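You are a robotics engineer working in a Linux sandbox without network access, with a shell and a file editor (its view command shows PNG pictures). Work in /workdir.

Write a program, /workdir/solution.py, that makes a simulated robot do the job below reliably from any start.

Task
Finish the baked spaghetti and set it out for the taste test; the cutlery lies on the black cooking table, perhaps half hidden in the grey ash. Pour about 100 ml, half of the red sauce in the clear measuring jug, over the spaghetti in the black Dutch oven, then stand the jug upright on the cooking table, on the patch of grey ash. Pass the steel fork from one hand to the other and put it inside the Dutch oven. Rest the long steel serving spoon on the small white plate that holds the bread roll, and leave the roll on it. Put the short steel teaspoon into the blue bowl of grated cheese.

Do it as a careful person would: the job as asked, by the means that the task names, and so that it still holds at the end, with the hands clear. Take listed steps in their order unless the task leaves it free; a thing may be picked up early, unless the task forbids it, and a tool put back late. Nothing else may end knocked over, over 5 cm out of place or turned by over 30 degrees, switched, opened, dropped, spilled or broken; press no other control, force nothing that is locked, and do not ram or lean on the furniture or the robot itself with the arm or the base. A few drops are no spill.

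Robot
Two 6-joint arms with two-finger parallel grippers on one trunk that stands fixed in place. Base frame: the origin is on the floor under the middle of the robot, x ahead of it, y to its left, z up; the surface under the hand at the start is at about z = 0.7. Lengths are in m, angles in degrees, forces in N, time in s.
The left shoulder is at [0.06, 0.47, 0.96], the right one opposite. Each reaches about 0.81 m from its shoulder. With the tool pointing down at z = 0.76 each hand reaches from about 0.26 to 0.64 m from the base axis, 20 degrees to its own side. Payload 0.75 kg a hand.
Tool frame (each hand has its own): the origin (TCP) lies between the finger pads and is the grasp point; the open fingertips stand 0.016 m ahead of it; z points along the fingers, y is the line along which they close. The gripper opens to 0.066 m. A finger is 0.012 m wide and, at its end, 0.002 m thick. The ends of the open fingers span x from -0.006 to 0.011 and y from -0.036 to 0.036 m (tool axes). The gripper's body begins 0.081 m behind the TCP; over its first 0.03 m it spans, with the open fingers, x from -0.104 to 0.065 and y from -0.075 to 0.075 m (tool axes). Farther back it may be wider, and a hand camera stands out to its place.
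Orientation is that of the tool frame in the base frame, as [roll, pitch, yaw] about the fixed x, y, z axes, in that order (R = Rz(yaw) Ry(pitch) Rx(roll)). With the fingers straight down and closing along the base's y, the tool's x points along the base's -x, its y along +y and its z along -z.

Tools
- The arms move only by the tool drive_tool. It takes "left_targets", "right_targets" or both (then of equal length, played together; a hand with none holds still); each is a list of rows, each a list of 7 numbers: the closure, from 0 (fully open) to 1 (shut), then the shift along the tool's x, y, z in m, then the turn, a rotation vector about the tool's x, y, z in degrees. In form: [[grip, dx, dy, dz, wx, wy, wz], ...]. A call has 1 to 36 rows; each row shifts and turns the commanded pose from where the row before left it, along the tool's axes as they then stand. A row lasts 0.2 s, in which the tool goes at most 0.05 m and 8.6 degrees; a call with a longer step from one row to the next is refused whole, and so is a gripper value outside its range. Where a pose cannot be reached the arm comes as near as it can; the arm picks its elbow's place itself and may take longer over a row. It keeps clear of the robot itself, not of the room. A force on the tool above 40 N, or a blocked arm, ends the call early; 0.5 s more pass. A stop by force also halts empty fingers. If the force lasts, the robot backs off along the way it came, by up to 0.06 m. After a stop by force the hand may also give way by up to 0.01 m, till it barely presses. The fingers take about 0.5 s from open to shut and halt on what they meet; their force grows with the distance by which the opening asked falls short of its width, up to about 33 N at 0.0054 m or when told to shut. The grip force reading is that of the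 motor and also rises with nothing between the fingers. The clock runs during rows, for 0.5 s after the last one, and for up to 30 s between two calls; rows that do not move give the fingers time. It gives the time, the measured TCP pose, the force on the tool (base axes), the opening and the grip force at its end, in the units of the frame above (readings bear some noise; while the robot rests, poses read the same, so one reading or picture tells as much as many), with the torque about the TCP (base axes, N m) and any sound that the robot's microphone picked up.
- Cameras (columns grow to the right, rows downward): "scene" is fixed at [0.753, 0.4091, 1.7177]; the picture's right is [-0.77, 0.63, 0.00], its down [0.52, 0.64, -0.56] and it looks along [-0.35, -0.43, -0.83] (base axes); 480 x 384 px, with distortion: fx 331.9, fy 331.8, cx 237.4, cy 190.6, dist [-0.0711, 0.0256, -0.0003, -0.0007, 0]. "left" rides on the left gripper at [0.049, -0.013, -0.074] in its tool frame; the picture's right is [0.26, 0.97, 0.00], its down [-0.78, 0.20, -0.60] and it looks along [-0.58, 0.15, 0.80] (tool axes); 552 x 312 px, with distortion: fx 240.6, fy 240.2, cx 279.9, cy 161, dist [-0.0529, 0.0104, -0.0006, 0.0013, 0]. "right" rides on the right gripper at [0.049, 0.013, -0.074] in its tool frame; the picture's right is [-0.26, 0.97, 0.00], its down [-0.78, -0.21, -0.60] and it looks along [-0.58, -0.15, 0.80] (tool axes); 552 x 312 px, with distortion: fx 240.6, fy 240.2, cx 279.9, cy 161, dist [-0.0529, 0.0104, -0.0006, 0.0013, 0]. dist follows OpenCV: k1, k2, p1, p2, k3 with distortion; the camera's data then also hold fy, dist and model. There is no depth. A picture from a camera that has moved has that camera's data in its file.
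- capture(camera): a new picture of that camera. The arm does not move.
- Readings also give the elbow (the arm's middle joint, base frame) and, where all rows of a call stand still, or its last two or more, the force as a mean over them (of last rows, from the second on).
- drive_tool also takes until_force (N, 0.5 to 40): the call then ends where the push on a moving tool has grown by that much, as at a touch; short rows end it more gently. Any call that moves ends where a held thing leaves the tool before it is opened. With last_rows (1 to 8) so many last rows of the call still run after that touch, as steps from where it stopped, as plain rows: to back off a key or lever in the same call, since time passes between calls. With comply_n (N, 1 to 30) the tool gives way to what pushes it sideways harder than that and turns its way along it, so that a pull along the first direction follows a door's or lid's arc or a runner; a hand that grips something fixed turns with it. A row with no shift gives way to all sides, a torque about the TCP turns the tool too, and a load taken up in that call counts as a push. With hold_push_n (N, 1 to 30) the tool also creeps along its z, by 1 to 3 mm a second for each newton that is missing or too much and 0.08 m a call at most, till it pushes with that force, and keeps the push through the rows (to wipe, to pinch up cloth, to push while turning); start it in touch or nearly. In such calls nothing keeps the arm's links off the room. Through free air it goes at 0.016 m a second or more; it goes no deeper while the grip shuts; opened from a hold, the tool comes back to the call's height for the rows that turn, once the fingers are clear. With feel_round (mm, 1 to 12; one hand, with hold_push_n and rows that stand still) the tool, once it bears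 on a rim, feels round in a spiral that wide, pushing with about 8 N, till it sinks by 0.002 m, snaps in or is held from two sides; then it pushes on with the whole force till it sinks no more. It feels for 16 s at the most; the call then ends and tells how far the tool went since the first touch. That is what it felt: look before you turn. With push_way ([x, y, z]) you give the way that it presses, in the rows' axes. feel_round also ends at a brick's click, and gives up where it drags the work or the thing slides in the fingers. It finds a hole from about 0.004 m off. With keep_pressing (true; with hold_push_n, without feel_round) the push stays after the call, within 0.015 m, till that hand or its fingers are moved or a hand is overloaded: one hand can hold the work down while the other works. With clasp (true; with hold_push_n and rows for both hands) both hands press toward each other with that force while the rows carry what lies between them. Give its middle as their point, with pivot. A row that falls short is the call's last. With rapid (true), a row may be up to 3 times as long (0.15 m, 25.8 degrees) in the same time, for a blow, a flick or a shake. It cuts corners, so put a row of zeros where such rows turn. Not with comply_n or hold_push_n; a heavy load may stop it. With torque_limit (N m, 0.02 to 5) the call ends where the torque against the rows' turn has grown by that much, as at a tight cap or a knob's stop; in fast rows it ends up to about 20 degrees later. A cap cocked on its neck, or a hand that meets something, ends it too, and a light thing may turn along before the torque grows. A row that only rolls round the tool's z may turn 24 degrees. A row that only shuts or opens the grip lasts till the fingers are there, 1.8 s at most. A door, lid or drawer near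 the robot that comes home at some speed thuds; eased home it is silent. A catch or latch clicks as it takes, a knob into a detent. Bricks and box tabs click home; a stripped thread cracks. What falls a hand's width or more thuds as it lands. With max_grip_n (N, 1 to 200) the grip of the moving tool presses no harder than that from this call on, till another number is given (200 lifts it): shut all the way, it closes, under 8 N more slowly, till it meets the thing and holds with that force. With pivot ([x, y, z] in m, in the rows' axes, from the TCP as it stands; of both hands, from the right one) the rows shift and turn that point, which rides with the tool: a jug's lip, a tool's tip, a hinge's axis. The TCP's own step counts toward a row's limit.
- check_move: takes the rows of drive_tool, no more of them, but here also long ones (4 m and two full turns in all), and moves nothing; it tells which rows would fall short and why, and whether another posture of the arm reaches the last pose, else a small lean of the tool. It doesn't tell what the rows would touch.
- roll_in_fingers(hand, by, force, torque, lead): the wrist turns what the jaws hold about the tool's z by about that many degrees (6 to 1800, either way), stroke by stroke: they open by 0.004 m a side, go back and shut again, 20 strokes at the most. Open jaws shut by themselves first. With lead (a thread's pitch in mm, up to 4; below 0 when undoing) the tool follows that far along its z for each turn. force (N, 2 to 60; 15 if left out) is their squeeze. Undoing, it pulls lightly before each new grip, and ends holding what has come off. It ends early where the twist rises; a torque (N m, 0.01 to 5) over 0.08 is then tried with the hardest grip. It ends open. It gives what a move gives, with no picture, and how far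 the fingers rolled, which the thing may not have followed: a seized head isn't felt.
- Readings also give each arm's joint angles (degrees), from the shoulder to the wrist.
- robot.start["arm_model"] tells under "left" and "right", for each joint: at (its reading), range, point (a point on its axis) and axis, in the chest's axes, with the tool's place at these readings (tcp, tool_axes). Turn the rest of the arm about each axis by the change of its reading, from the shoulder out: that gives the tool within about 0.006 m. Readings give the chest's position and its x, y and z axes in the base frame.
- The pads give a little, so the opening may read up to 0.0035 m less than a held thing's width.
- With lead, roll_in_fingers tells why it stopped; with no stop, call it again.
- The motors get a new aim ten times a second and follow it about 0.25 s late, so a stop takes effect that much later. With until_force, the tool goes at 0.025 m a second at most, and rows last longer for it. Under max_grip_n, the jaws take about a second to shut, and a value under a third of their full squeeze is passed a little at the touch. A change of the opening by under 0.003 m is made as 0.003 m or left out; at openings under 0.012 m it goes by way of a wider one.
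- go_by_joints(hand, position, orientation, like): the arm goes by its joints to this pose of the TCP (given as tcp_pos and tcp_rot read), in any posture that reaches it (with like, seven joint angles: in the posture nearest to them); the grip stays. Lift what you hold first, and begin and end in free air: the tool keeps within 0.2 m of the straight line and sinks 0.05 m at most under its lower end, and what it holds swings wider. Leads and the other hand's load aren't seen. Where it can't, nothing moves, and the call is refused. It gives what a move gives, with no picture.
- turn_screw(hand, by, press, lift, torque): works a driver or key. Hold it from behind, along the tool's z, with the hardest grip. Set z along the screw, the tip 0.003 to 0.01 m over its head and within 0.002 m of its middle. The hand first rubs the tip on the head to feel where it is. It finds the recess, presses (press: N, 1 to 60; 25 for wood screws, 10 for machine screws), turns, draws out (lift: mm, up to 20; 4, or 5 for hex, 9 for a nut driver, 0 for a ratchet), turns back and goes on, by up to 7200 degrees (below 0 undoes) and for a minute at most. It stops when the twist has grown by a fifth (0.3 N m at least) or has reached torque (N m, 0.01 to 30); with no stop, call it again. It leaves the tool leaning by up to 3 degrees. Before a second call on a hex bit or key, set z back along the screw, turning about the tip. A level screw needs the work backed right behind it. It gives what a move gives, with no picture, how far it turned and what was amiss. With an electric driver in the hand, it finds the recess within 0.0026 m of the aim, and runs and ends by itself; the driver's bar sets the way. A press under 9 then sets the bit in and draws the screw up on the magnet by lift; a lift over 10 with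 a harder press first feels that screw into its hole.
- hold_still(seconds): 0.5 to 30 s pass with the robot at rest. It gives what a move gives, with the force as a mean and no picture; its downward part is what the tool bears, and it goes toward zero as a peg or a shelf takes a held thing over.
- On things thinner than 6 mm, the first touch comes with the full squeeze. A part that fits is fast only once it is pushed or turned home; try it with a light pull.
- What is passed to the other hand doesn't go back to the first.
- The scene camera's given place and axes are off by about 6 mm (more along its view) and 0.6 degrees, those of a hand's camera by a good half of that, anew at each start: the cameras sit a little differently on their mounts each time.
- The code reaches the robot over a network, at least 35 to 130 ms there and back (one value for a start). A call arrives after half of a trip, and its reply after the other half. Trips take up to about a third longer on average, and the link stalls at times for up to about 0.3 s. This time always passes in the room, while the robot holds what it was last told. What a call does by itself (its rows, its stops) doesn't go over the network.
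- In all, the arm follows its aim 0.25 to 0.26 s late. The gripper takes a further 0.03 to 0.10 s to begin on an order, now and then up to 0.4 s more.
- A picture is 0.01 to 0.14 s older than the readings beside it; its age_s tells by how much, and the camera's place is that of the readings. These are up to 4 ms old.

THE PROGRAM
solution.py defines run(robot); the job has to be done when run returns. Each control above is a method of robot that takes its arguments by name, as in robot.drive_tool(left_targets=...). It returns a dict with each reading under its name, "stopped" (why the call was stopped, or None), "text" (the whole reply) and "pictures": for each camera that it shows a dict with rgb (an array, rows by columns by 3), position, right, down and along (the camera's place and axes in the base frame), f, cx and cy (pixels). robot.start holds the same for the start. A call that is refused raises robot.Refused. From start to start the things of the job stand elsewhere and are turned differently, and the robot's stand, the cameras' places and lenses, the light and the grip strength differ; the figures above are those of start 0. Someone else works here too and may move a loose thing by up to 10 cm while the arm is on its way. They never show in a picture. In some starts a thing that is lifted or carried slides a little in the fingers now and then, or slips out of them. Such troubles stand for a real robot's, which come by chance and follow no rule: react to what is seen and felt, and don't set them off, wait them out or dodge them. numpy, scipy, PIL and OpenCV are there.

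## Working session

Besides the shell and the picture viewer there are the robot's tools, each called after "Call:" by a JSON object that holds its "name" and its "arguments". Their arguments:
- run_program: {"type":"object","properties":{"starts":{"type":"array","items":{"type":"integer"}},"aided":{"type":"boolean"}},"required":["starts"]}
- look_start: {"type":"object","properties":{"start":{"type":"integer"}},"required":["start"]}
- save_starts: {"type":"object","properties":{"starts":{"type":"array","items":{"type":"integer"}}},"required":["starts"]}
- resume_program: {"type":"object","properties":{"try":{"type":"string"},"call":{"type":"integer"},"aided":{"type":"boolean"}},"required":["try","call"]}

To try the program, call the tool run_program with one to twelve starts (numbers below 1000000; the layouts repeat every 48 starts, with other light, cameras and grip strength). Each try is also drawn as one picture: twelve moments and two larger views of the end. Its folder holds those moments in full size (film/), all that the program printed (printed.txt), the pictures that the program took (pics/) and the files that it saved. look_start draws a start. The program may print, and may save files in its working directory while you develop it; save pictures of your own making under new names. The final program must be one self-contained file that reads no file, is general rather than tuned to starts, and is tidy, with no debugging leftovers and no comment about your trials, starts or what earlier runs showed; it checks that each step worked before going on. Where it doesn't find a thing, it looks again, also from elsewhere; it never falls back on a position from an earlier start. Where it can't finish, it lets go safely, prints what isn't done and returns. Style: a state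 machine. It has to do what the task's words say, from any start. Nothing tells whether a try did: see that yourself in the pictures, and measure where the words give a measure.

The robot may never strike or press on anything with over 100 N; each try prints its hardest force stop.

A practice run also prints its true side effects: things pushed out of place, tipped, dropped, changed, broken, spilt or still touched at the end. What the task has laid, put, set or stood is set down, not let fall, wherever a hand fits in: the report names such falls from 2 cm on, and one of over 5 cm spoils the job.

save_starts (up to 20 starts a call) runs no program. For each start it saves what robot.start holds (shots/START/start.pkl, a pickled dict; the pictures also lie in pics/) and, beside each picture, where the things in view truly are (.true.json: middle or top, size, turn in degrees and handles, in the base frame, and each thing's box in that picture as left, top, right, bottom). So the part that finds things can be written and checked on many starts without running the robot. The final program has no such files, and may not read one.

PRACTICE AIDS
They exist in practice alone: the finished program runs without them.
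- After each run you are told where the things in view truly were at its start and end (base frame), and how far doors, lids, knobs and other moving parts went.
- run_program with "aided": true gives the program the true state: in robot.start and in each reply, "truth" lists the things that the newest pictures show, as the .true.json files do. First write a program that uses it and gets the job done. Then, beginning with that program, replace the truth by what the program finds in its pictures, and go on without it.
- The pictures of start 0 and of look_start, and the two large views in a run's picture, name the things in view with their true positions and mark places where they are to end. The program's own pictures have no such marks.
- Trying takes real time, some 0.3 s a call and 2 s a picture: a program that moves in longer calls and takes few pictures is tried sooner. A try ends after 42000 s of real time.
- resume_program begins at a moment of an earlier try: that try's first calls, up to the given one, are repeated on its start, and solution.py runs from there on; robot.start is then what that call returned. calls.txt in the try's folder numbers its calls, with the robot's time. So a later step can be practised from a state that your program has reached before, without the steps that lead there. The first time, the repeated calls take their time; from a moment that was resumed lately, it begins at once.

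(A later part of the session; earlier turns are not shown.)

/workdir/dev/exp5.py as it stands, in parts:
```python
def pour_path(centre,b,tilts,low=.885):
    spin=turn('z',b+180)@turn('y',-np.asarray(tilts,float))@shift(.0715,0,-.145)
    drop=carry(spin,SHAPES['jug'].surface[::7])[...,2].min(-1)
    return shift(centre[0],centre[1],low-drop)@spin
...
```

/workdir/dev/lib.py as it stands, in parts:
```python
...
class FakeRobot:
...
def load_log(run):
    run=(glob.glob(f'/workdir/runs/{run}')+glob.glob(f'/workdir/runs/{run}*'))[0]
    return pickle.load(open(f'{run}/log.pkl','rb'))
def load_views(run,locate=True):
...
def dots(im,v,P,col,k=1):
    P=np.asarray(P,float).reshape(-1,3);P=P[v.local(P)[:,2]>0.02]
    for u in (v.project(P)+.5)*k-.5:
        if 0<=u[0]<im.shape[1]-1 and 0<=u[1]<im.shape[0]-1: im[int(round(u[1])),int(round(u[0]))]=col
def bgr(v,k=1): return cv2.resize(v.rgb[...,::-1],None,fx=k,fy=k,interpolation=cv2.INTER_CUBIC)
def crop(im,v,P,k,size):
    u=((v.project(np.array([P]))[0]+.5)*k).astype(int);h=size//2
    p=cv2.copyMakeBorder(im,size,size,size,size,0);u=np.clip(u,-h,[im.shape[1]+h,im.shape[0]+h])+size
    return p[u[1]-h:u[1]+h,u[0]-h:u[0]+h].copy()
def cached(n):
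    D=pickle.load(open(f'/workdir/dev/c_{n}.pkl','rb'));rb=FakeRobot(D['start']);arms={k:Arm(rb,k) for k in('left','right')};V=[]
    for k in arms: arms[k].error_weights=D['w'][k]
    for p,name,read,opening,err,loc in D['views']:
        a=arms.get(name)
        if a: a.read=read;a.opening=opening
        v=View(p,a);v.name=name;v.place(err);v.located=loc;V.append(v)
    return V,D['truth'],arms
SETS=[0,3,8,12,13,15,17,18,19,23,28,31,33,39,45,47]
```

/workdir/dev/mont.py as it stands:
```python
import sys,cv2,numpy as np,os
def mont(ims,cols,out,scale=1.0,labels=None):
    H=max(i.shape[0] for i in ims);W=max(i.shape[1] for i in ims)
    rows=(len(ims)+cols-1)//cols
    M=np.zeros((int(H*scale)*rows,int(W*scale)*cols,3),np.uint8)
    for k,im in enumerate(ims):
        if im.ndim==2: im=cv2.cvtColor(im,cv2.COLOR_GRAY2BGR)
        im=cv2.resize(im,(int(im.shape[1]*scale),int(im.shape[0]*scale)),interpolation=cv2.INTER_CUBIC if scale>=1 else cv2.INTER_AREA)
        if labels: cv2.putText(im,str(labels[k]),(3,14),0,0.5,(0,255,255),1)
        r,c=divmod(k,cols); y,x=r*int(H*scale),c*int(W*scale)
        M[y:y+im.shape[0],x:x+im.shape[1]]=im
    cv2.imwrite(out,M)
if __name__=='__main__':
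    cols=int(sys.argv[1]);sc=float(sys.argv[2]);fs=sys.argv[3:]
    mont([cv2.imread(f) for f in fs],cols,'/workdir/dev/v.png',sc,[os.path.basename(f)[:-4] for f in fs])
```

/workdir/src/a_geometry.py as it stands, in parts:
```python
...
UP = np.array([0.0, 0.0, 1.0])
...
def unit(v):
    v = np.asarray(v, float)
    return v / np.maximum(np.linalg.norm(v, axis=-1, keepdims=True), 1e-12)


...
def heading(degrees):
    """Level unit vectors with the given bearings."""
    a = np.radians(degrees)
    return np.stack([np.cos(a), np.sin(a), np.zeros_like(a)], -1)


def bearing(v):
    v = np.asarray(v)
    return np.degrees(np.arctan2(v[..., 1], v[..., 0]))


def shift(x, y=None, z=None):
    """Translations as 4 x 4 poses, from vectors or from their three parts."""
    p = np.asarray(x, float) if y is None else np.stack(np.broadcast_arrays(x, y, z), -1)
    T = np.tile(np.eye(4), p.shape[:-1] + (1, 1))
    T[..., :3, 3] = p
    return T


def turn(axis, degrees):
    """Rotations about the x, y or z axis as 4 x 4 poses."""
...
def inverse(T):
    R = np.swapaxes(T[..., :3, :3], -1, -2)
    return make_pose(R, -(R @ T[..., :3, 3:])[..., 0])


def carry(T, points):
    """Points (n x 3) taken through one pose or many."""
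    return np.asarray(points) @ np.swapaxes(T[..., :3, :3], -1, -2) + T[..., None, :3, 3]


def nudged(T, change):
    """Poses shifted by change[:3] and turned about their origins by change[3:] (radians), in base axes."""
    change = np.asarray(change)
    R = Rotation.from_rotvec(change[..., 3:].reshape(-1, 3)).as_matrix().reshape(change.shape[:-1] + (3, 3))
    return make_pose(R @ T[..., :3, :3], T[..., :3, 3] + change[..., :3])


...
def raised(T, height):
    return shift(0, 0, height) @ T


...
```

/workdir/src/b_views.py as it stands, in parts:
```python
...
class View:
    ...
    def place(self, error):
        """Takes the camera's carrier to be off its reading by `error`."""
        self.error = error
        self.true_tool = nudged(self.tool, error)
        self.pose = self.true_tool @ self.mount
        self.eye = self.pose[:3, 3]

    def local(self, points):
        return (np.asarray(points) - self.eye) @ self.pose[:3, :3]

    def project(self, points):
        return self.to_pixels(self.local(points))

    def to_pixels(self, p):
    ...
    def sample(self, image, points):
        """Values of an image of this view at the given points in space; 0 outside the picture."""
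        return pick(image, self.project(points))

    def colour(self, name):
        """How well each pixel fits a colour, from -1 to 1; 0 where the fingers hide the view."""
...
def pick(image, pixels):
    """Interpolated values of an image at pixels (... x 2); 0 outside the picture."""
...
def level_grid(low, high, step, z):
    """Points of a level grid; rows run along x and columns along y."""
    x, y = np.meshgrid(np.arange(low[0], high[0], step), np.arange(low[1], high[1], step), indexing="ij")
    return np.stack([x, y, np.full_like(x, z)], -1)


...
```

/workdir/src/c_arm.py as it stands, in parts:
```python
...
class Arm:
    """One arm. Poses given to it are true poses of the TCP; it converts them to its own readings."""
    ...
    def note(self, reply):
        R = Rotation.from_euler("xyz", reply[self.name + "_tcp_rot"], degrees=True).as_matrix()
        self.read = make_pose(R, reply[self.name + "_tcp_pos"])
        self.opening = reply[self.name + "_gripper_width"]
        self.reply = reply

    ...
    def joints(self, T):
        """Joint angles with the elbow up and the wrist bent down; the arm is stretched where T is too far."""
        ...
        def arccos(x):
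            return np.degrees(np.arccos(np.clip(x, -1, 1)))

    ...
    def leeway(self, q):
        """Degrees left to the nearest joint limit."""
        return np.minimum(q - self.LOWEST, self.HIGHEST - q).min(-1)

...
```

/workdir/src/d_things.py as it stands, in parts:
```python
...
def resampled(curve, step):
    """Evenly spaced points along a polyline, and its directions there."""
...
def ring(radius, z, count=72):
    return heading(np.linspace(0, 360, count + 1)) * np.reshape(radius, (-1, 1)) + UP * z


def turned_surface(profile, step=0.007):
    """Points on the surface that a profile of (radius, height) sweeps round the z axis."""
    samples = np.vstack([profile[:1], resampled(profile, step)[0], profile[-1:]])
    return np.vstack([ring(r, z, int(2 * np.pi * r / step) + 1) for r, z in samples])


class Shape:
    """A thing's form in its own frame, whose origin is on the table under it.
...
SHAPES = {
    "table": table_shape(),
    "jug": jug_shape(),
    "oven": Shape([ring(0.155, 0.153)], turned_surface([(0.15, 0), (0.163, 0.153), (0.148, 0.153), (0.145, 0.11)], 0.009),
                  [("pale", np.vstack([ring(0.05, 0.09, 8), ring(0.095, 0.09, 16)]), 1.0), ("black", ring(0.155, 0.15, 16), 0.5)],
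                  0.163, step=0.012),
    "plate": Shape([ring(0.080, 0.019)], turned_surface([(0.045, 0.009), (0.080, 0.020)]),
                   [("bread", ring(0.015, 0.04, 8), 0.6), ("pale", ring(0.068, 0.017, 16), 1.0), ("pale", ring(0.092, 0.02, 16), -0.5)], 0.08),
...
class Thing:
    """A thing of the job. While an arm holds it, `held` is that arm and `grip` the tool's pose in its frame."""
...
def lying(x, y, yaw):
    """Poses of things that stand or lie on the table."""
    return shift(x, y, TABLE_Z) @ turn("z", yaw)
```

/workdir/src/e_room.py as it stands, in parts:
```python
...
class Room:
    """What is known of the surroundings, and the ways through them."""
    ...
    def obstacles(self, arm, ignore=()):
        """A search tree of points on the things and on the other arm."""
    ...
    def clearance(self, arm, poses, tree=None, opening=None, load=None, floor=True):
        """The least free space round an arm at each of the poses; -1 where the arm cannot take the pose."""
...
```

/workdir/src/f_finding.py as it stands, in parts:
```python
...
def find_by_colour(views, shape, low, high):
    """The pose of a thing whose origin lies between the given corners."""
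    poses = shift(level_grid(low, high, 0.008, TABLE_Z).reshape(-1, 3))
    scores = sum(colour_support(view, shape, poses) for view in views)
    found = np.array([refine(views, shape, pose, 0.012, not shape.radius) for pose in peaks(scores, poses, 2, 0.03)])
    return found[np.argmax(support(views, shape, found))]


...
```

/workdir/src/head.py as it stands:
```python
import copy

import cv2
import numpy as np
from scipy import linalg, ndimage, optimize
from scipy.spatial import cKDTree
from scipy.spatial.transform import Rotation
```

View /workdir/dev/v.png

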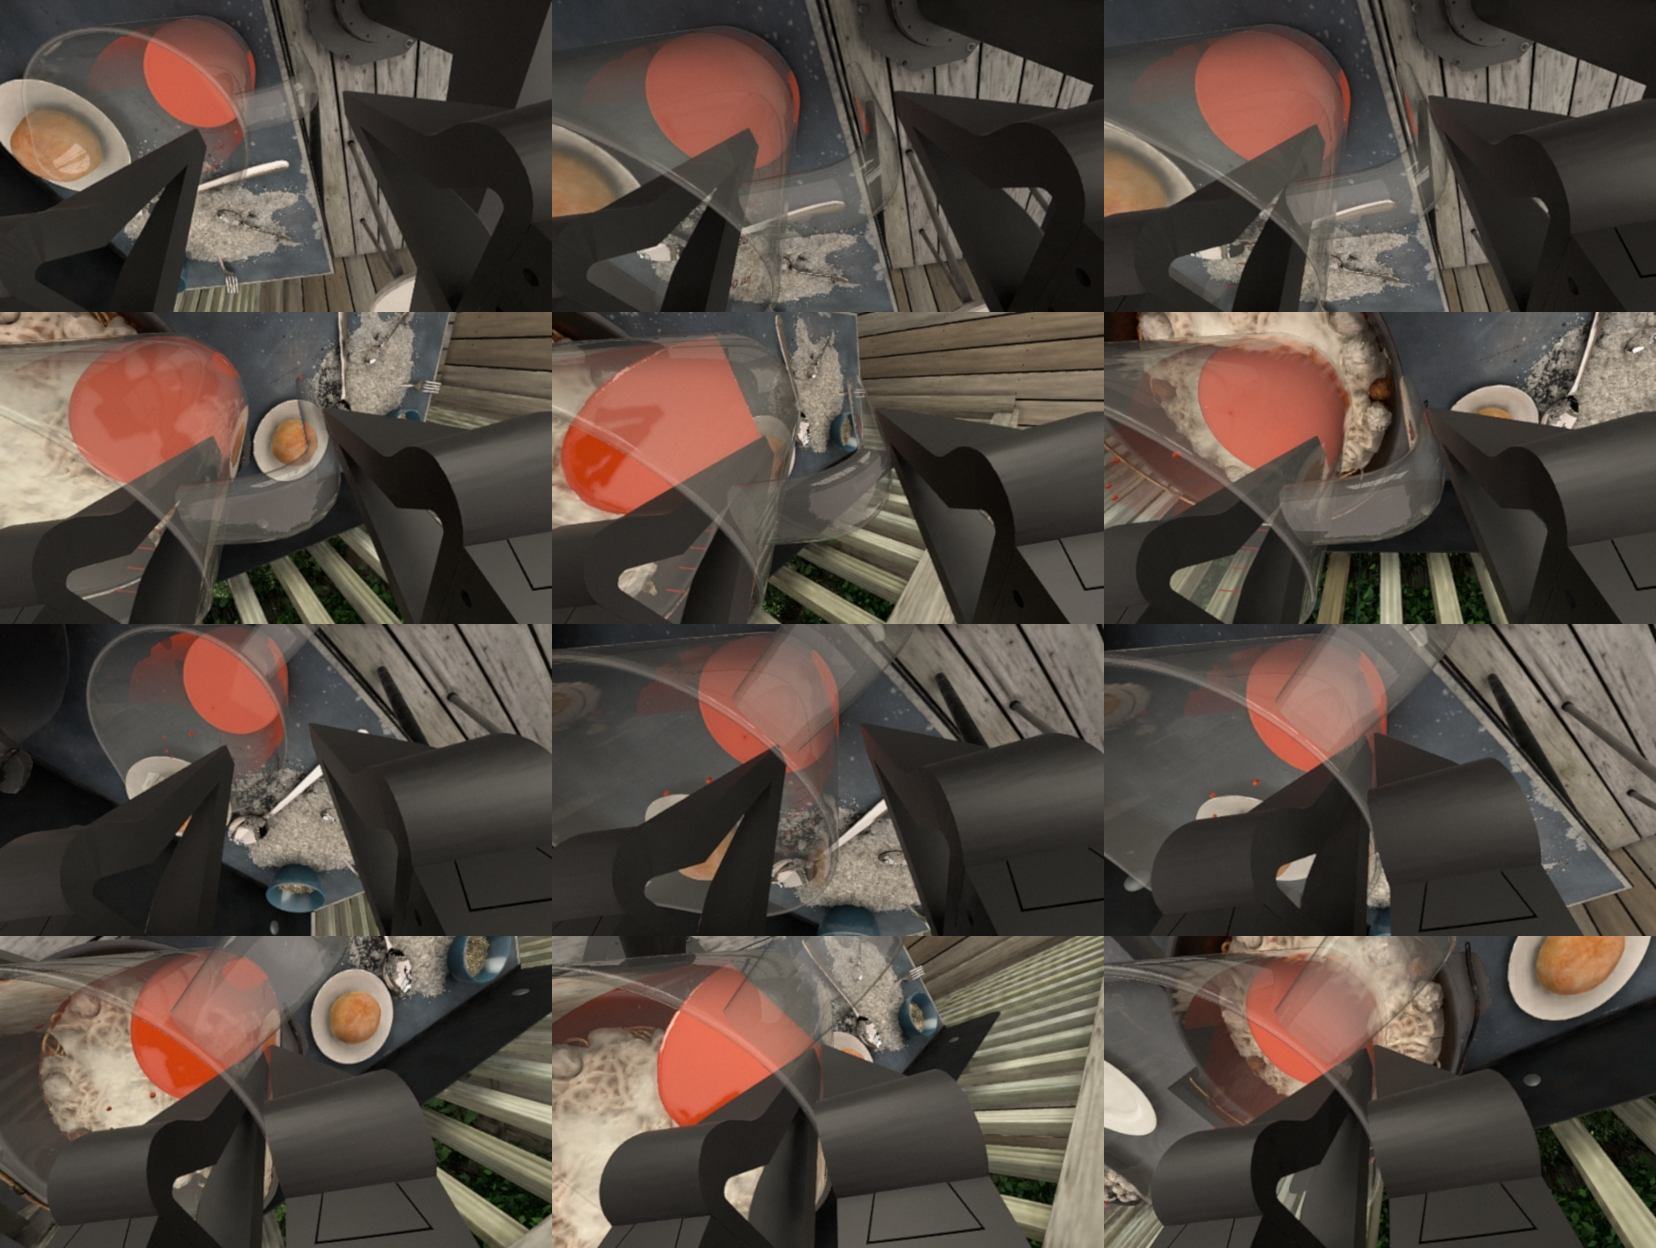

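View /workdir/runs/011_start12/film.png

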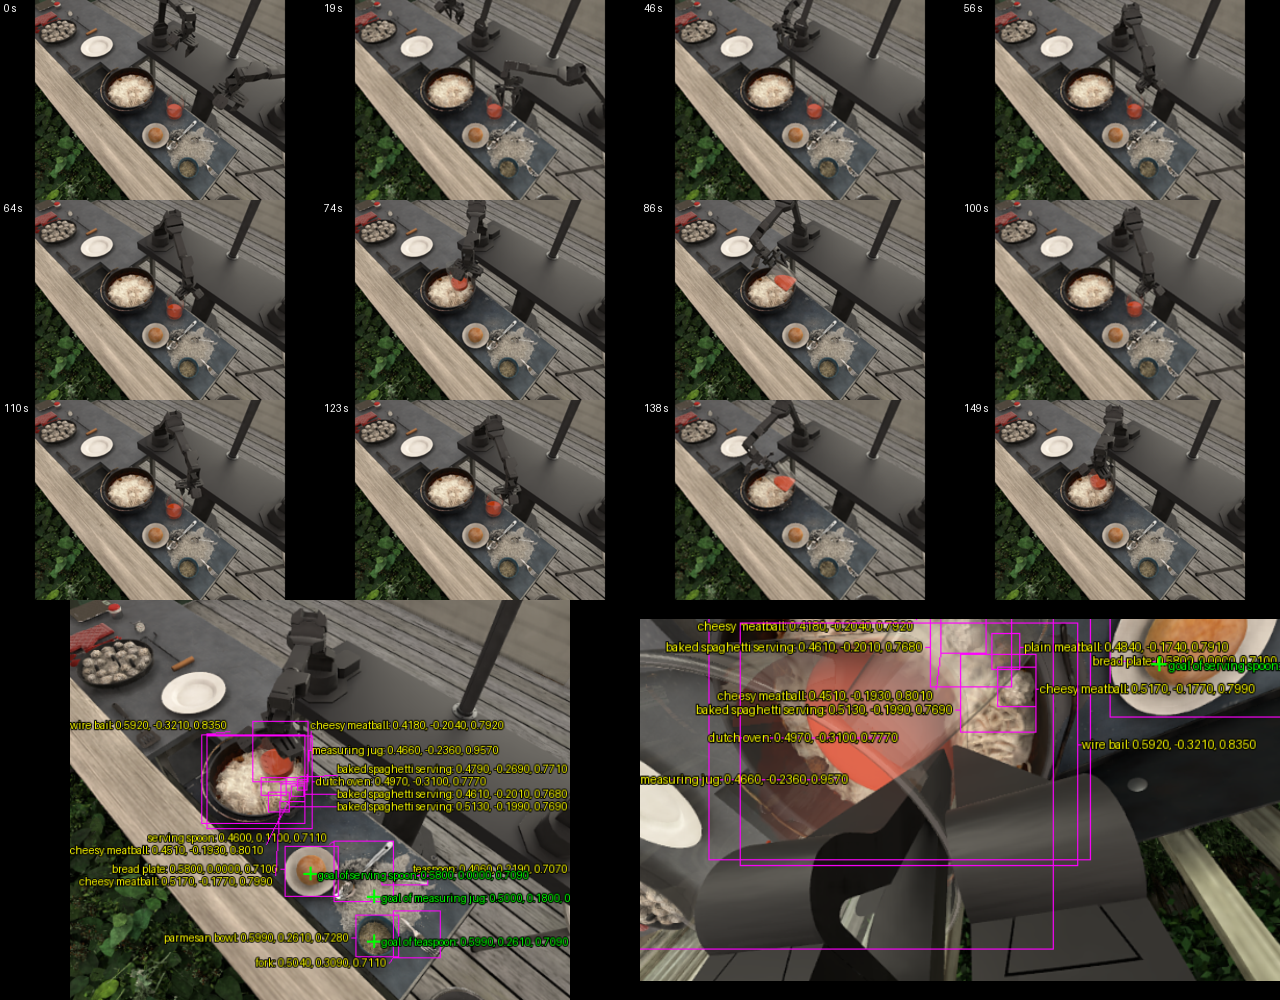

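```bash
cd /workdir && cat > dev/t21.py <<'E'
from lib import *
ims=[]
for n in (3,12,19,33):
    V,T,arms=cached(n);o=T['dutch oven'];c=np.array(o['centre'])*[1,1,0]+UP*.7
    for v in (V[1],V[-2],V[-1]):
        k=3 if v.name=='scene' else 1;im=bgr(v,k)
        P=shift(c)@turn('z',o['yaw'])
        for r,z,col in((.163,.153,(0,255,0)),(.148,.153,(0,255,255)),(.13,.09,(255,0,0))): dots(im,v,carry(P,ring(r,z,120)),col,k)
        if k==3: im=cv2.copyMakeBorder(crop(im,v,c+UP*.12,3,400)[44:356],0,0,76,76,0)
        ims.append(im)
    print(n,o,[ (k,t.get('size'),t.get('foot_top_z')) for k,t in T.items() if 'meat' in k or 'bail' in k or 'serving' in k or 'roll' in k])
mont(ims,3,'dev/v.png')
E
python3 dev/t21.py
```

```text
3 {'name': 'dutch oven', 'centre': [0.452, -0.331, 0.777], 'size': [0.38, 0.326, 0.153], 'yaw': 165.0, 'tilt': 0, 'foot_top_z': [0.7, 0.853], 'handles': [[0.279, -0.288, 0.835], [0.623, -0.382, 0.835]]} [('serving spoon', [0.268, 0.057, 0.021], [0.7, 0.722]), ('wire bail', None, None), ('cheesy meatball', None, None), ('baked spaghetti serving', None, None), ('plain meatball', None, None), ('bread roll', None, None)]
12 {'name': 'dutch oven', 'centre': [0.497, -0.31, 0.777], 'size': [0.38, 0.326, 0.153], 'yaw': -95.0, 'tilt': 0, 'foot_top_z': [0.7, 0.853], 'handles': [[0.484, -0.488, 0.835], [0.518, -0.133, 0.835]]} [('serving spoon', [0.268, 0.057, 0.021], [0.7, 0.722]), ('cheesy meatball', None, None), ('plain meatball', None, None), ('wire bail', None, None), ('baked spaghetti serving', None, None), ('bread roll', None, None)]
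19 {'name': 'dutch oven', 'centre': [0.426, -0.289, 0.777], 'size': [0.38, 0.326, 0.153], 'yaw': 94.0, 'tilt': 0, 'foot_top_z': [0.7, 0.853], 'handles': [[0.41, -0.112, 0.835], [0.434, -0.467, 0.835]]} [('serving spoon', [0.268, 0.057, 0.021], [0.7, 0.722]), ('cheesy meatball', None, None), ('wire bail', None, None), ('plain meatball', None, None), ('baked spaghetti serving', None, None), ('bread roll', None, None)]
33 {'name': 'dutch oven', 'centre': [0.488, -0.37, 0.777], 'size': [0.38, 0.326, 0.153], 'yaw': -84.0, 'tilt': 0, 'foot_top_z': [0.7, 0.853], 'handles': [[0.509, -0.547, 0.835], [0.475, -0.192, 0.835]]} [('serving spoon', [0.268, 0.057, 0.021], [0.7, 0.722]), ('cheesy meatball', None, None), ('wire bail', None, None), ('plain meatball', None, None), ('baked spaghetti serving', None, None), ('bread roll', None, None)]
```

View /workdir/dev/v.png

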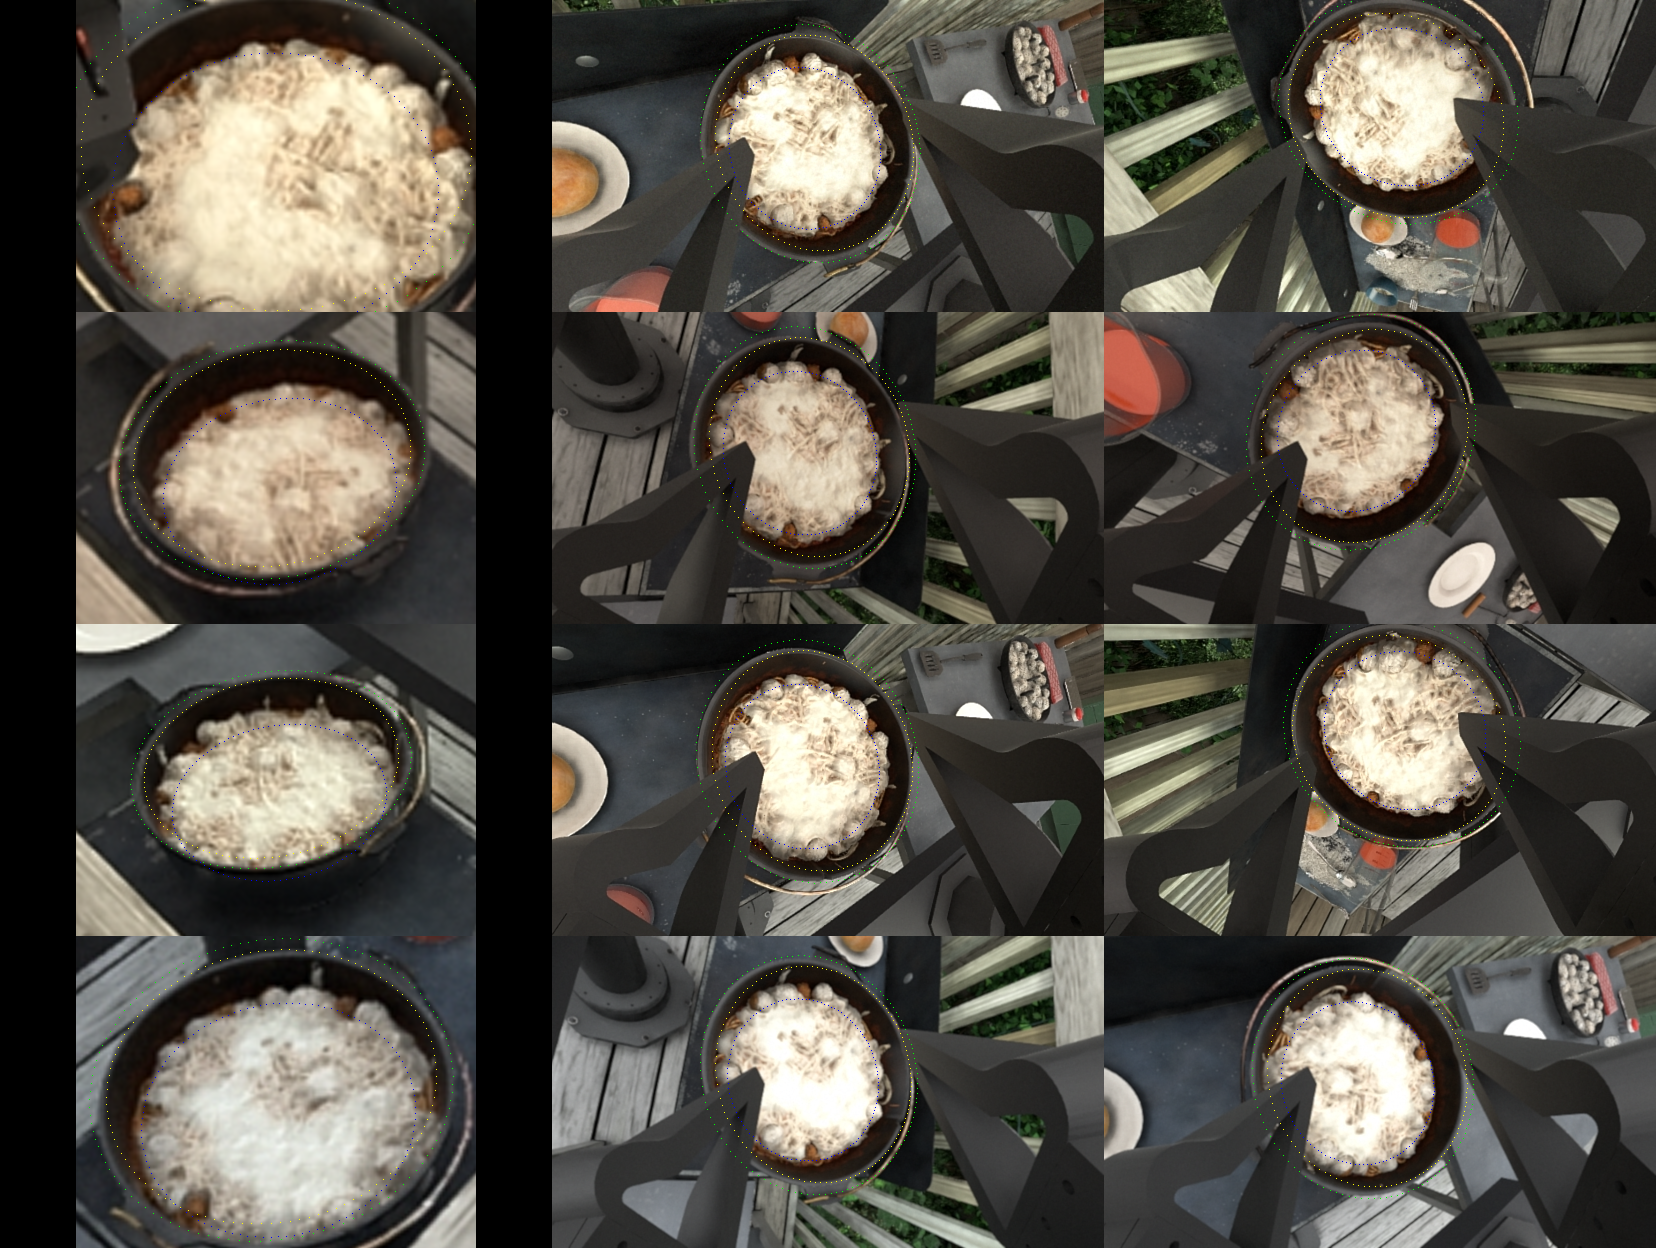

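```bash
cd /workdir && cat > dev/t22.py <<'E'
from lib import *
sift=cv2.SIFT_create(contrastThreshold=.01);allp=[]
def mk(re,ze,ri,wo):
    return Shape([ring(0.161, 0.153),ring(re,ze)], SHAPES['oven'].surface,[("pale", np.vstack([ring(0.06, 0.09, 8), ring(ri, 0.09, 24)]), 2.0), ("pale", ring(0.153, 0.15, 24), wo)],0.163, step=0.012)
S=[mk(.14,.09,.125,-1.5),mk(.143,.09,.13,-2),mk(.153,.153,.13,-2)];E=[]
for n in SETS:
    V,T,arms=cached(n);o=T['dutch oven'];c=np.array(o['centre'])*[1,1,0]+UP*.7;P=shift(c)@turn('z',o['yaw']);e=[]
    for sh in S:
        for vs in (V[-1:],V[2:],V[1:2]):
            F=find_by_colour(vs,sh,(.22,-.55),(.68,.0));e.append((F[:2,3]-c[:2])*1e3)
    E.append(e)
    a,b=V[-2:];G=level_grid(c[:2]-.14,c[:2]+.14,.001,.795);K=[sift.detectAndCompute(pick(cv2.cvtColor(v.rgb,cv2.COLOR_RGB2GRAY),v.project(G)),(pick(v.open_view,v.project(G))>.99).astype(np.uint8)) for v in (a,b)]
    M=[m for m,k in cv2.BFMatcher().knnMatch(K[0][1],K[1][1],k=2) if m.distance<.7*k.distance];pts=[]
    for m in M:
        p,q=(np.r_[c[:2]-.14+np.array(k.pt[::-1])*.001,.795] for k in (K[0][0][m.queryIdx],K[1][0][m.trainIdx]));u,w=unit(p-a.eye),unit(q-b.eye)
        s=np.linalg.lstsq(np.c_[u,-w],b.eye-a.eye,rcond=None)[0];X=a.eye+u*s[0]
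        if np.linalg.norm(X-b.eye-w*s[1])<.01: pts.append(carry(inverse(P),[X])[0])
    pts=np.array(pts).reshape(-1,3);r=np.hypot(*pts[:,:2].T)
    print(n,len(pts),round(np.linalg.norm(a.eye-b.eye),2),[np.round(np.median(pts[(r>lo)&(r<lo+.04),2])*1e3) if ((r>lo)&(r<lo+.04)).any() else None for lo in (0,.04,.08)])
E=np.array(E);print(np.linalg.norm(E,axis=-1).mean(0),np.linalg.norm(E,axis=-1).max(0))
E
python3 dev/t22.py 2>&1 | sed 's/np.float64//g'
```

```text
0 60 0.32 [(103.0), (101.0), (99.0)]
3 51 0.33 [(101.0), (101.0), (97.0)]
8 126 0.29 [(103.0), (103.0), (97.0)]
12 89 0.28 [(99.0), (97.0), (93.0)]
13 87 0.29 [(103.0), (101.0), (98.0)]
15 45 0.32 [(100.0), (100.0), (96.0)]
17 52 0.32 [(102.0), (100.0), (97.0)]
18 86 0.33 [(103.0), (102.0), (97.0)]
19 85 0.33 [(102.0), (102.0), (96.0)]
23 134 0.23 [(100.0), (99.0), (95.0)]
28 60 0.29 [(103.0), (102.0), (98.0)]
31 66 0.33 [(100.0), (101.0), (96.0)]
33 25 0.29 [(105.0), (101.0), (97.0)]
39 89 0.28 [(101.0), (101.0), (95.0)]
45 76 0.26 [(100.0), (99.0), (94.0)]
47 35 0.3 [(100.0), (98.0), (91.0)]
[ 6.9  7.6 20.7  7.8  7.1 19.5  8.5  7.5 16.4] [16.2 15.1 41.  14.1 12.4 42.7 20.1 18.1 40.7]
```

```bash
cd /workdir
python3 - <<'E'
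s=open('src/d_things.py').read()
a=s.index('    "oven": Shape(');b=s.index('    "plate": Shape(')
s=s[:a]+'''    "oven": Shape([ring(0.161, 0.153), ring(0.143, 0.09)],
                  turned_surface([(0.15, 0), (0.165, 0.11), (0.192, 0.135), (0.165, 0.155), (0.146, 0.155), (0.14, 0.115),
                                  (0.115, 0.115), (0.10, 0.10), (0.0, 0.102)], 0.009),
                  [("pale", np.vstack([ring(0.06, 0.09, 8), ring(0.13, 0.09, 24)]), 2.0), ("pale", ring(0.153, 0.15, 24), -2.0)],
                  0.163, step=0.012),
'''+s[b:]
open('src/d_things.py','w').write(s)
E
cat > dev/t23.py <<'E'
from lib import *
exec(open('dev/exp5.py').read())
log=load_log('011_start12');rb=FakeRobot(log[0][2]);L,R=arms=[Arm(rb,n) for n in('left','right')];room=Room(arms);room.floor=.705
L.read=shift(0.28,.47,1.12)@turn('y',180)
for oven,J,wall in (((.401,-.379),lying(.367,-.026,-91),.64),((.497,-.31),lying(.38,-.03,180),.69),((.36,-.35),lying(.3,-.03,180),.59),((.52,-.45),lying(.38,-.03,180),.69)):
  room.things['oven']=O=Thing('oven',lying(*oven,0));room.wall=wall;tree=room.obstacles(R)
  for f in (90,-90):
    G=shift(.0775,0,.108)@turn('x',180)@turn('z',f);T=J@G;load=carry(inverse(G),SHAPES['jug'].surface[::9])
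    print(f,R.joints(T),room.clearance(R,np.array([T,T@shift(0,0,-.06),raised(T,.2)]),tree,.063)*1e3)
    s=''
    for b in range(0,360,15):
        P=pour_path(O.centre,b,np.arange(0,84,4))@G;q=R.joints(P);c=room.clearance(R,P,tree,.04,load).min()
        if c>-.5: s+=f' b{b}:j{np.abs(np.diff(q,axis=0)).max():.0f},c{c*1e3:.0f},l{R.leeway(q).min():.0f}'
    print(s)
R.note(log[-1][2]);print(R.joints(R.read))
E
python3 dev/t23.py
```

```text
90 [50.2 35.7 86.7  0.  57.6 51.2] [26.2 55.7 62. ]
 b90:j4,c32,l7 b105:j4,c32,l17 b120:j5,c32,l29 b135:j6,c32,l35 b150:j8,c32,l32 b165:j12,c17,l19 b180:j24,c13,l3
-90 [  50.2   35.7   86.7    0.    57.6 -128.8] [26.  55.7 62. ]
 b210:j24,c32,l3 b225:j12,c32,l19 b240:j8,c32,l32 b255:j6,c32,l35 b270:j5,c32,l29 b285:j4,c32,l17 b300:j4,c32,l7
90 [ 61.1  40.   78.6   0.   61.4 151.1] [58.2 62.  62. ]
 b105:j4,c32,l13 b120:j4,c18,l25 b135:j5,c0,l5
-90 [ 61.1  40.   78.6   0.   61.4 -28.9] [58.2 62.  62. ]
 b270:j5,c32,l13 b285:j4,c32,l22 b300:j4,c32,l9
90 [ 69.7  34.4  89.2   0.   56.4 159.7] [-10.   18.8  62. ]
 b90:j4,c32,l3 b105:j4,c32,l12 b120:j4,c32,l23 b135:j5,c32,l34 b150:j7,c27,l32 b165:j10,c8,l26 b180:j16,c4,l11
-90 [ 69.7  34.4  89.2   0.   56.4 -20.3] [-10.   18.8  62. ]
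 b225:j15,c32,l13 b240:j10,c32,l26 b255:j7,c32,l33 b270:j5,c32,l32 b285:j4,c32,l22 b300:j4,c32,l11 b315:j4,c32,l2
90 [ 61.1  40.   78.6   0.   61.4 151.1] [58.2 62.  62. ]
 b75:j4,c32,l2 b90:j4,c32,l15 b105:j4,c23,l24 b120:j6,c-5,l5
-90 [ 61.1  40.   78.6   0.   61.4 -28.9] [58.2 62.  62. ]
 b255:j5,c23,l19 b270:j4,c32,l20 b285:j4,c32,l7Traceback (most recent call last):
  File "/workdir/dev/t23.py", line 15, in <module>
    R.note(log[-1][2]);print(R.joints(R.read))
    ~~~~~~^^^^^^^^^^^^
  File "/workdir/src/c_arm.py", line 58, in note
    R = Rotation.from_euler("xyz", reply[self.name + "_tcp_rot"], degrees=True).as_matrix()
                                   ~~~~~^^^^^^^^^^^^^^^^^^^^^^^^
KeyError: 'right_tcp_rot'
```

```bash
cd /workdir && cat > src/h_sauce.py <<'E'


# ------------------------------------------------------------------ measuring the sauce

class Gauge:
    """Measures the sauce in the held jug by fitting its outline in the pictures of the hand's camera.

    The unknowns are the jug's pose in the hand, the error of the hand's read tilt and the volume (ml).
    """

    BOTTOM, RIM, FOOT_RADIUS, FLARE = 0.005, 0.145, 0.0445, 0.093
    LIP = np.array([-0.0715, 0.0, 0.145])
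    SPREAD = np.r_[[0.004] * 3, np.radians([2.5, 2.5, 2.5, 1.0, 1.0]), 200.0]

    def __init__(self, grip, volume):
        self.in_hand = inverse(grip) @ shift(0, 0, 0.1)
        self.state = np.r_[np.zeros(8), volume]

    @property
    def volume(self):
        return self.state[-1]

    @classmethod
    def volume_under(cls, up, level):
        """The volume inside the jug below a plane, which is given in the jug's frame."""
        z = np.linspace(cls.BOTTOM, cls.RIM, 281)
        radius = cls.FOOT_RADIUS + cls.FLARE * (z - cls.BOTTOM)
        chord = np.clip((level - up[2] * z) / (max(np.hypot(up[0], up[1]), 0.01) * radius), -1, 1)
        areas = radius ** 2 * (np.arccos(-chord) + chord * np.sqrt(1 - chord ** 2))
        return (areas[1:] + areas[:-1]).sum() / 2 * (z[1] - z[0]) * 1e6

    @classmethod
    def tilt_for(cls, volume):
        """The tilt at which the jug keeps just this volume."""
        def kept(tilt):
            up = turn("y", tilt)[:3, 2]
            return cls.volume_under(up, up @ [-cls.FOOT_RADIUS - cls.FLARE * (cls.RIM - cls.BOTTOM), 0, cls.RIM])
        return optimize.brentq(lambda tilt: kept(tilt) - volume, 0, 89)

    def body(self, up, volume):
        """Points on the edges of the sauce, in the jug's frame."""
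        level = optimize.brentq(lambda level: self.volume_under(up, level) - np.clip(volume, 5, 900), -0.1, 0.2)
        depth = level - up[2] * self.BOTTOM
        wet = np.degrees(np.arccos(np.clip(-depth / max(np.hypot(up[0], up[1]) * self.FOOT_RADIUS, 1e-6), -1, 1)))
        outward = heading(bearing(-up) + np.linspace(-wet, wet, 61))
        rise = (depth - self.FOOT_RADIUS * outward @ up) / np.maximum(self.FLARE * outward @ up + up[2], 1e-3)
        foot = self.FOOT_RADIUS * outward + self.BOTTOM * UP
        return np.vstack([foot, foot + np.clip(rise, 0, self.RIM - self.BOTTOM)[:, None] * (UP + self.FLARE * outward)])

    def jug_in_hand(self, state=None):
        return nudged(self.in_hand, (self.state if state is None else state)[:6]) @ shift(0, 0, -0.1)

    def outline(self, view, state):
        """The corners of the sauce's outline as slopes of the camera's rays, and the sides' outward normals."""
        jug = view.true_tool @ self.jug_in_hand(state)
        points = view.local(carry(jug, self.body(unit(jug[2, :3] + np.r_[state[6:8], 0]), state[-1])))
        slopes = points[:, :2] / points[:, 2:]
        corners = slopes[cv2.convexHull(slopes.astype(np.float32), returnPoints=False)[:, 0]]
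        return corners, unit(np.roll(corners, -1, 0) - corners) @ [[0, -1], [1, 0]]

    def border(self, view, state, reach):
        """Where the red ends in the picture, sought within `reach` pixels across the expected outline."""
        corners, _ = self.outline(view, state)
        points, tangents = resampled(np.vstack([corners, corners[:1]]), 4 / view.K[0, 0])
        offsets = np.arange(-reach - 2, reach + 2.1, 0.5) / view.K[0, 0]
        lines = points[:, None] + offsets[:, None] * (tangents @ [[0, -1], [1, 0]])[:, None]
        pixels = view.to_pixels(np.dstack([lines, np.ones(lines.shape[:2])]))
        red = pick(cv2.GaussianBlur(view.rgb.astype(np.float32) @ np.float32([1, -2, 1]), (0, 0), 0.8), pixels)
        clear = pick(view.open_view, pixels) > 0.99
        drop = (red[:, :-6] - red[:, 6:]) * (clear[:, :-6] & clear[:, 6:])
        best = drop.argmax(1)
        weight = np.maximum(drop - 0.6 * drop.max(1, keepdims=True), 0) * (np.abs(np.arange(drop.shape[1]) - best[:, None]) < 6)
        found = (weight[..., None] * lines[:, 3:-3]).sum(1) / (weight.sum(1)[:, None] + 1e-9)
        sure = (drop.max(1) > 0.2 * np.percentile(red[:, :4], 75)) & (clear.mean(1) > 0.8)
        return found[sure]

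    def fit(self, views, trust=1.0):
        """Updates the unknowns from pictures of one and the same volume. The higher the trust, the less
        the jug is taken to have moved in the hand. Returns the length of outline (pixels) that fits in each."""
        before = self.state

        def misses(state, borders):
            parts = []
            for view, border in zip(views, borders):
                corners, normals = self.outline(view, state)
                parts.append((border @ normals.T - (corners * normals).sum(1)).max(1) * view.K[0, 0])
            return parts

        def residuals(state, borders):
            return np.concatenate(misses(state, borders) + [(state - before) / self.SPREAD * np.r_[[trust] * 8, 1]])

        for reach in (20, 12, 6, 3):
            borders = [self.border(view, self.state, reach) for view in views]
            self.state = optimize.least_squares(residuals, self.state, args=(borders,), x_scale=self.SPREAD, loss="cauchy",
                                                f_scale=reach / 4, max_nfev=15).x
        return [4 * int((np.abs(miss) < 1).sum()) for miss in misses(self.state, borders)]
E
cat > dev/t24.py <<'E'
from lib import *
log,arms,V,M=load_views('011_start12')
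V={v.k:v for v in V if v.name=='right'}
G=shift(.0775,0,.108)@turn('x',180)@turn('z',-90)
g=Gauge(G,200);vs=[V[k] for k in (32,38,41,44)]
for v in vs: v.place(v.basis@arms['right'].error_weights)
t=time.time();print(g.fit(vs),g.state[:3]*1e3,np.degrees(g.state[3:8]),g.volume,time.time()-t)
ims=[];s0=g.state
for v in vs:
    g.state=s0;f=g.fit([v],4);print(f,g.state[:3]*1e3,np.degrees(g.state[3:8]),g.volume)
    im=bgr(v,3);c,_=g.outline(v,g.state);px=lambda c:(v.to_pixels(np.c_[c,np.ones(len(c))])+.5)*3-.5
    for u in px(g.border(v,g.state,3)): cv2.circle(im,tuple(np.round(u).astype(int)),1,(255,255,0),-1)
    cv2.polylines(im,[np.round(px(resampled(np.vstack([c,c[:1]]),.01)[0])*16).astype(np.int32)],True,(0,255,0),1,cv2.LINE_AA,4)
    J=v.true_tool@g.jug_in_hand();dots(im,v,carry(J,SHAPES['jug'].outline),(0,255,255),3)
    ims.append(im[:700,:1100])
mont(ims,2,'dev/v.png',.75);print([round(Gauge.tilt_for(x),1) for x in (250,200,150,100,50)])
E
python3 dev/t24.py
```

```text
[80, 204, 288, 232] [  8.3  13.6 -12.9] [ 3.1 -1.6  0.1  3.3 -0.2] 145.72513211793301 1.2755823135375977
[228] [  7.5  10.8 -12.8] [ 1.9 -3.3  0.1  3.3 -1.6] 163.36401050446236
[300] [  7.5  12.9 -12.8] [ 1.3 -1.6  0.1  3.4 -2.2] 152.25512843839326
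[336] [  9.   13.  -12.1] [ 2.1 -2.2  0.   3.3 -0.1] 141.74586711005182
[228] [  8.4  11.9 -12.7] [ 2.5 -1.4  0.1  3.4 -0.2] 136.33378954957362
[64.5, 67.3, 70.4, 73.8, 77.8]
```

View /workdir/dev/v.png

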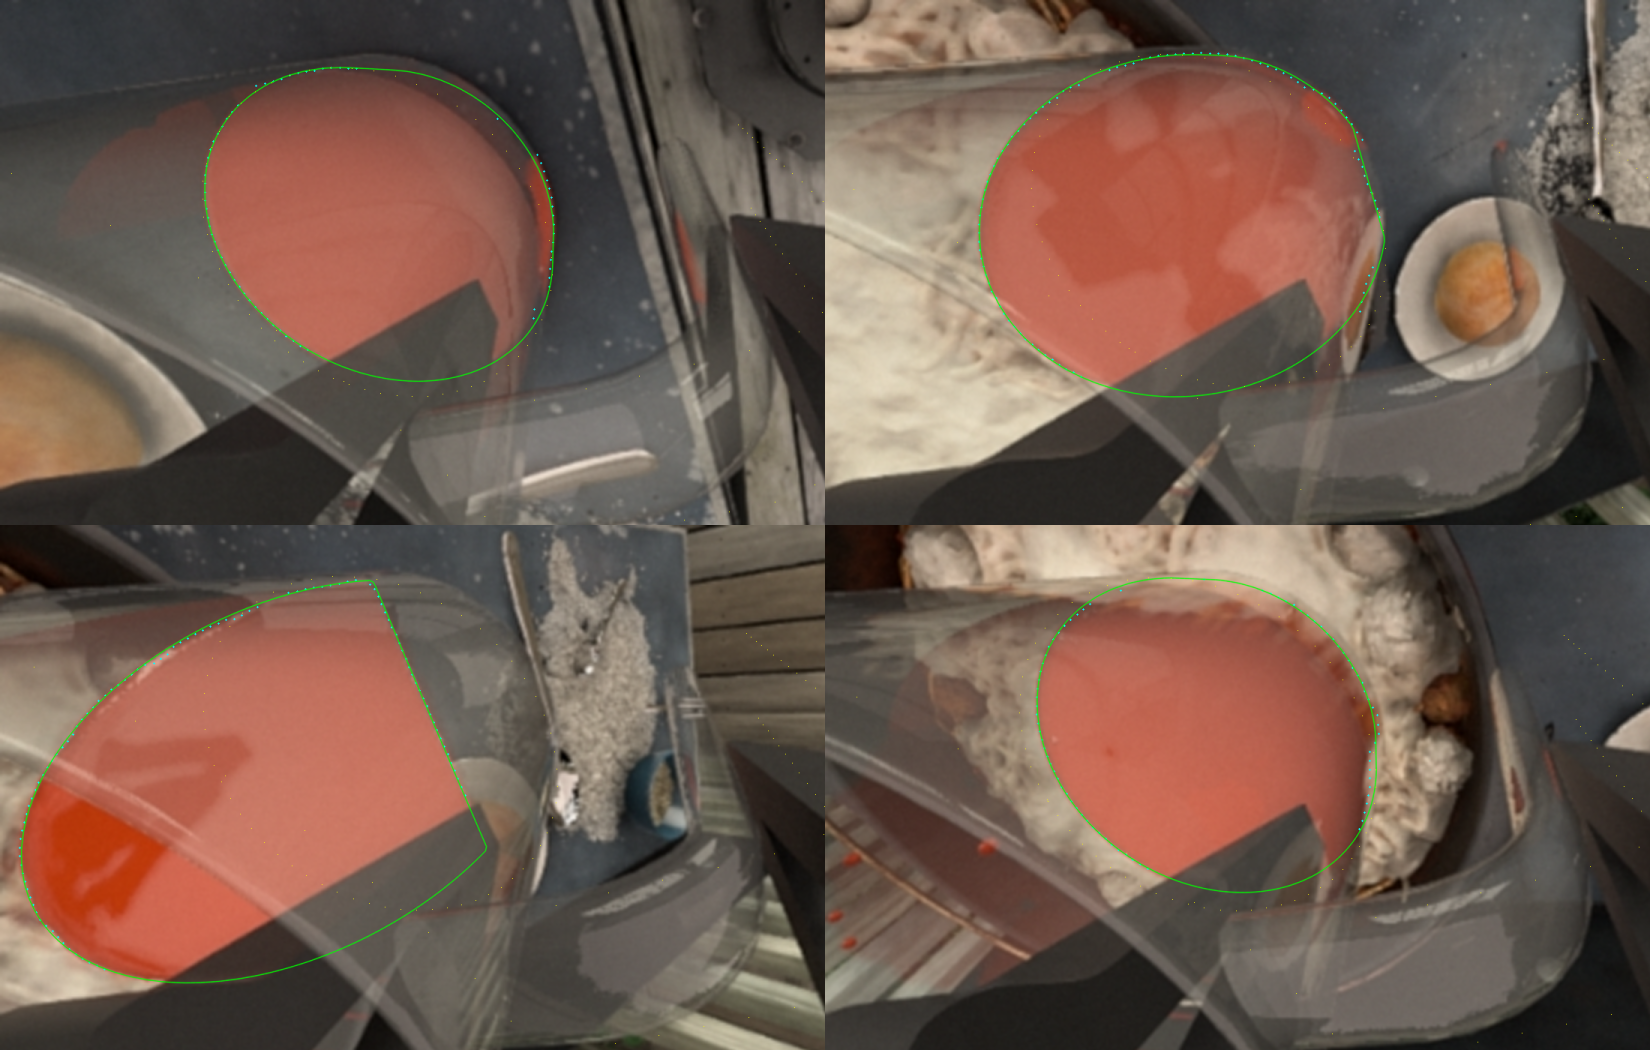

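```bash
cd /workdir && cat > dev/t25.py <<'E'
from lib import *
RD=pickle.load(open('dev/round.pkl','rb'));ims=[];R=[]
class GG(Gauge):
    def __init__(s): pass
    def outline(s,view,p):
        pts=view.local(np.vstack([ring(p[2],p[3]),ring(p[4],p[5])])+[p[0],p[1],.7]);sl=pts[:,:2]/pts[:,2:]
        c=sl[cv2.convexHull(sl.astype(np.float32),returnPoints=False)[:,0]];return c,unit(np.roll(c,-1,0)-c)@[[0,-1],[1,0]]
g=GG()
for n in SETS:
    V,T,arms=cached(n);J=RD[n]['jug'];p=np.r_[J[:2,3],.0445,.005,.0475,.034]
    H=[v for v in V[2:] if v.located and v.sample(v.open_view,carry(J,ring(.05,.02,12))).mean()>.9 and v.sample(v.colour('sauce'),carry(J,ring(.03,.02,12))).mean()>.3]
    def res(x,B):
        out=[x[6:]*1e3/.5]
        for i,(v,b) in enumerate(zip(H,B)):
            c,nn=g.outline(v,x[:6]+np.r_[x[6+2*i:8+2*i],0,0,0,0]);out.append((b@nn.T-(c*nn).sum(1)).max(1)*240)
        return np.concatenate(out)
    x=np.r_[p,np.zeros(2*len(H))]
    for reach in (6,3,2):
        B=[g.border(v,x[:6],reach) for v in H];r=optimize.least_squares(res,x,args=(B,),x_scale=.001,loss='cauchy',f_scale=.4);x=r.x
    v=np.pi*(x[5]-x[3])*(x[2]**2+x[2]*x[4]+x[4]**2)/3*1e6
    print(n,len(H),x[2:6]*1e3,round(v),np.median(np.abs(r.fun)).round(2));R.append(x[2:6])
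    v=min(H,key=lambda v:unit(v.eye-J[:3,3])[2]);im=bgr(v,4);c,_=g.outline(v,x[:6]);dots(im,v,np.vstack([ring(x[2],x[3]),ring(x[4],x[5])])+[x[0],x[1],.7],(0,255,0),4);ims.append(crop(im,v,J[:3,3]+UP*.03,4,400))
print(np.median(R,0)*1e3);mont(ims[:8],4,'dev/v.png')
E
python3 dev/t25.py
```

```text
0 5 [47.7  1.8 49.5 30.9] 216 0.17
3 8 [48.9  3.9 49.4 31.6] 210 0.24
8 6 [47.3  0.4 49.7 30.5] 223 0.21
12 6 [51.6  4.8 49.6 31.1] 212 0.18
13 6 [48.3  2.5 49.8 30.4] 211 0.2
15 5 [52.1  4.7 49.9 31.8] 222 0.21
17 6 [48.1  3.  49.7 30.8] 209 0.15
18 6 [52.   5.2 49.9 31.2] 212 0.16
19 6 [46.4 -0.6 49.8 30.4] 226 0.16
23 5 [51.3  4.  49.9 31.3] 220 0.24
28 5 [51.3  3.  49.5 31.6] 228 0.18
31 4 [-49.2  31.5  50.7  29.8] -4 0.21
33 7 [50.1  2.8 49.4 31. ] 219 0.19
39 6 [45.9 -0.  49.8 31. ] 224 0.17
45 3 [ 33.7 -10.2  49.6  30.7] 226 0.17
47 6 [50.9  5.3 49.4 31.6] 208 0.22
[48.6  3.  49.7 31. ]
```

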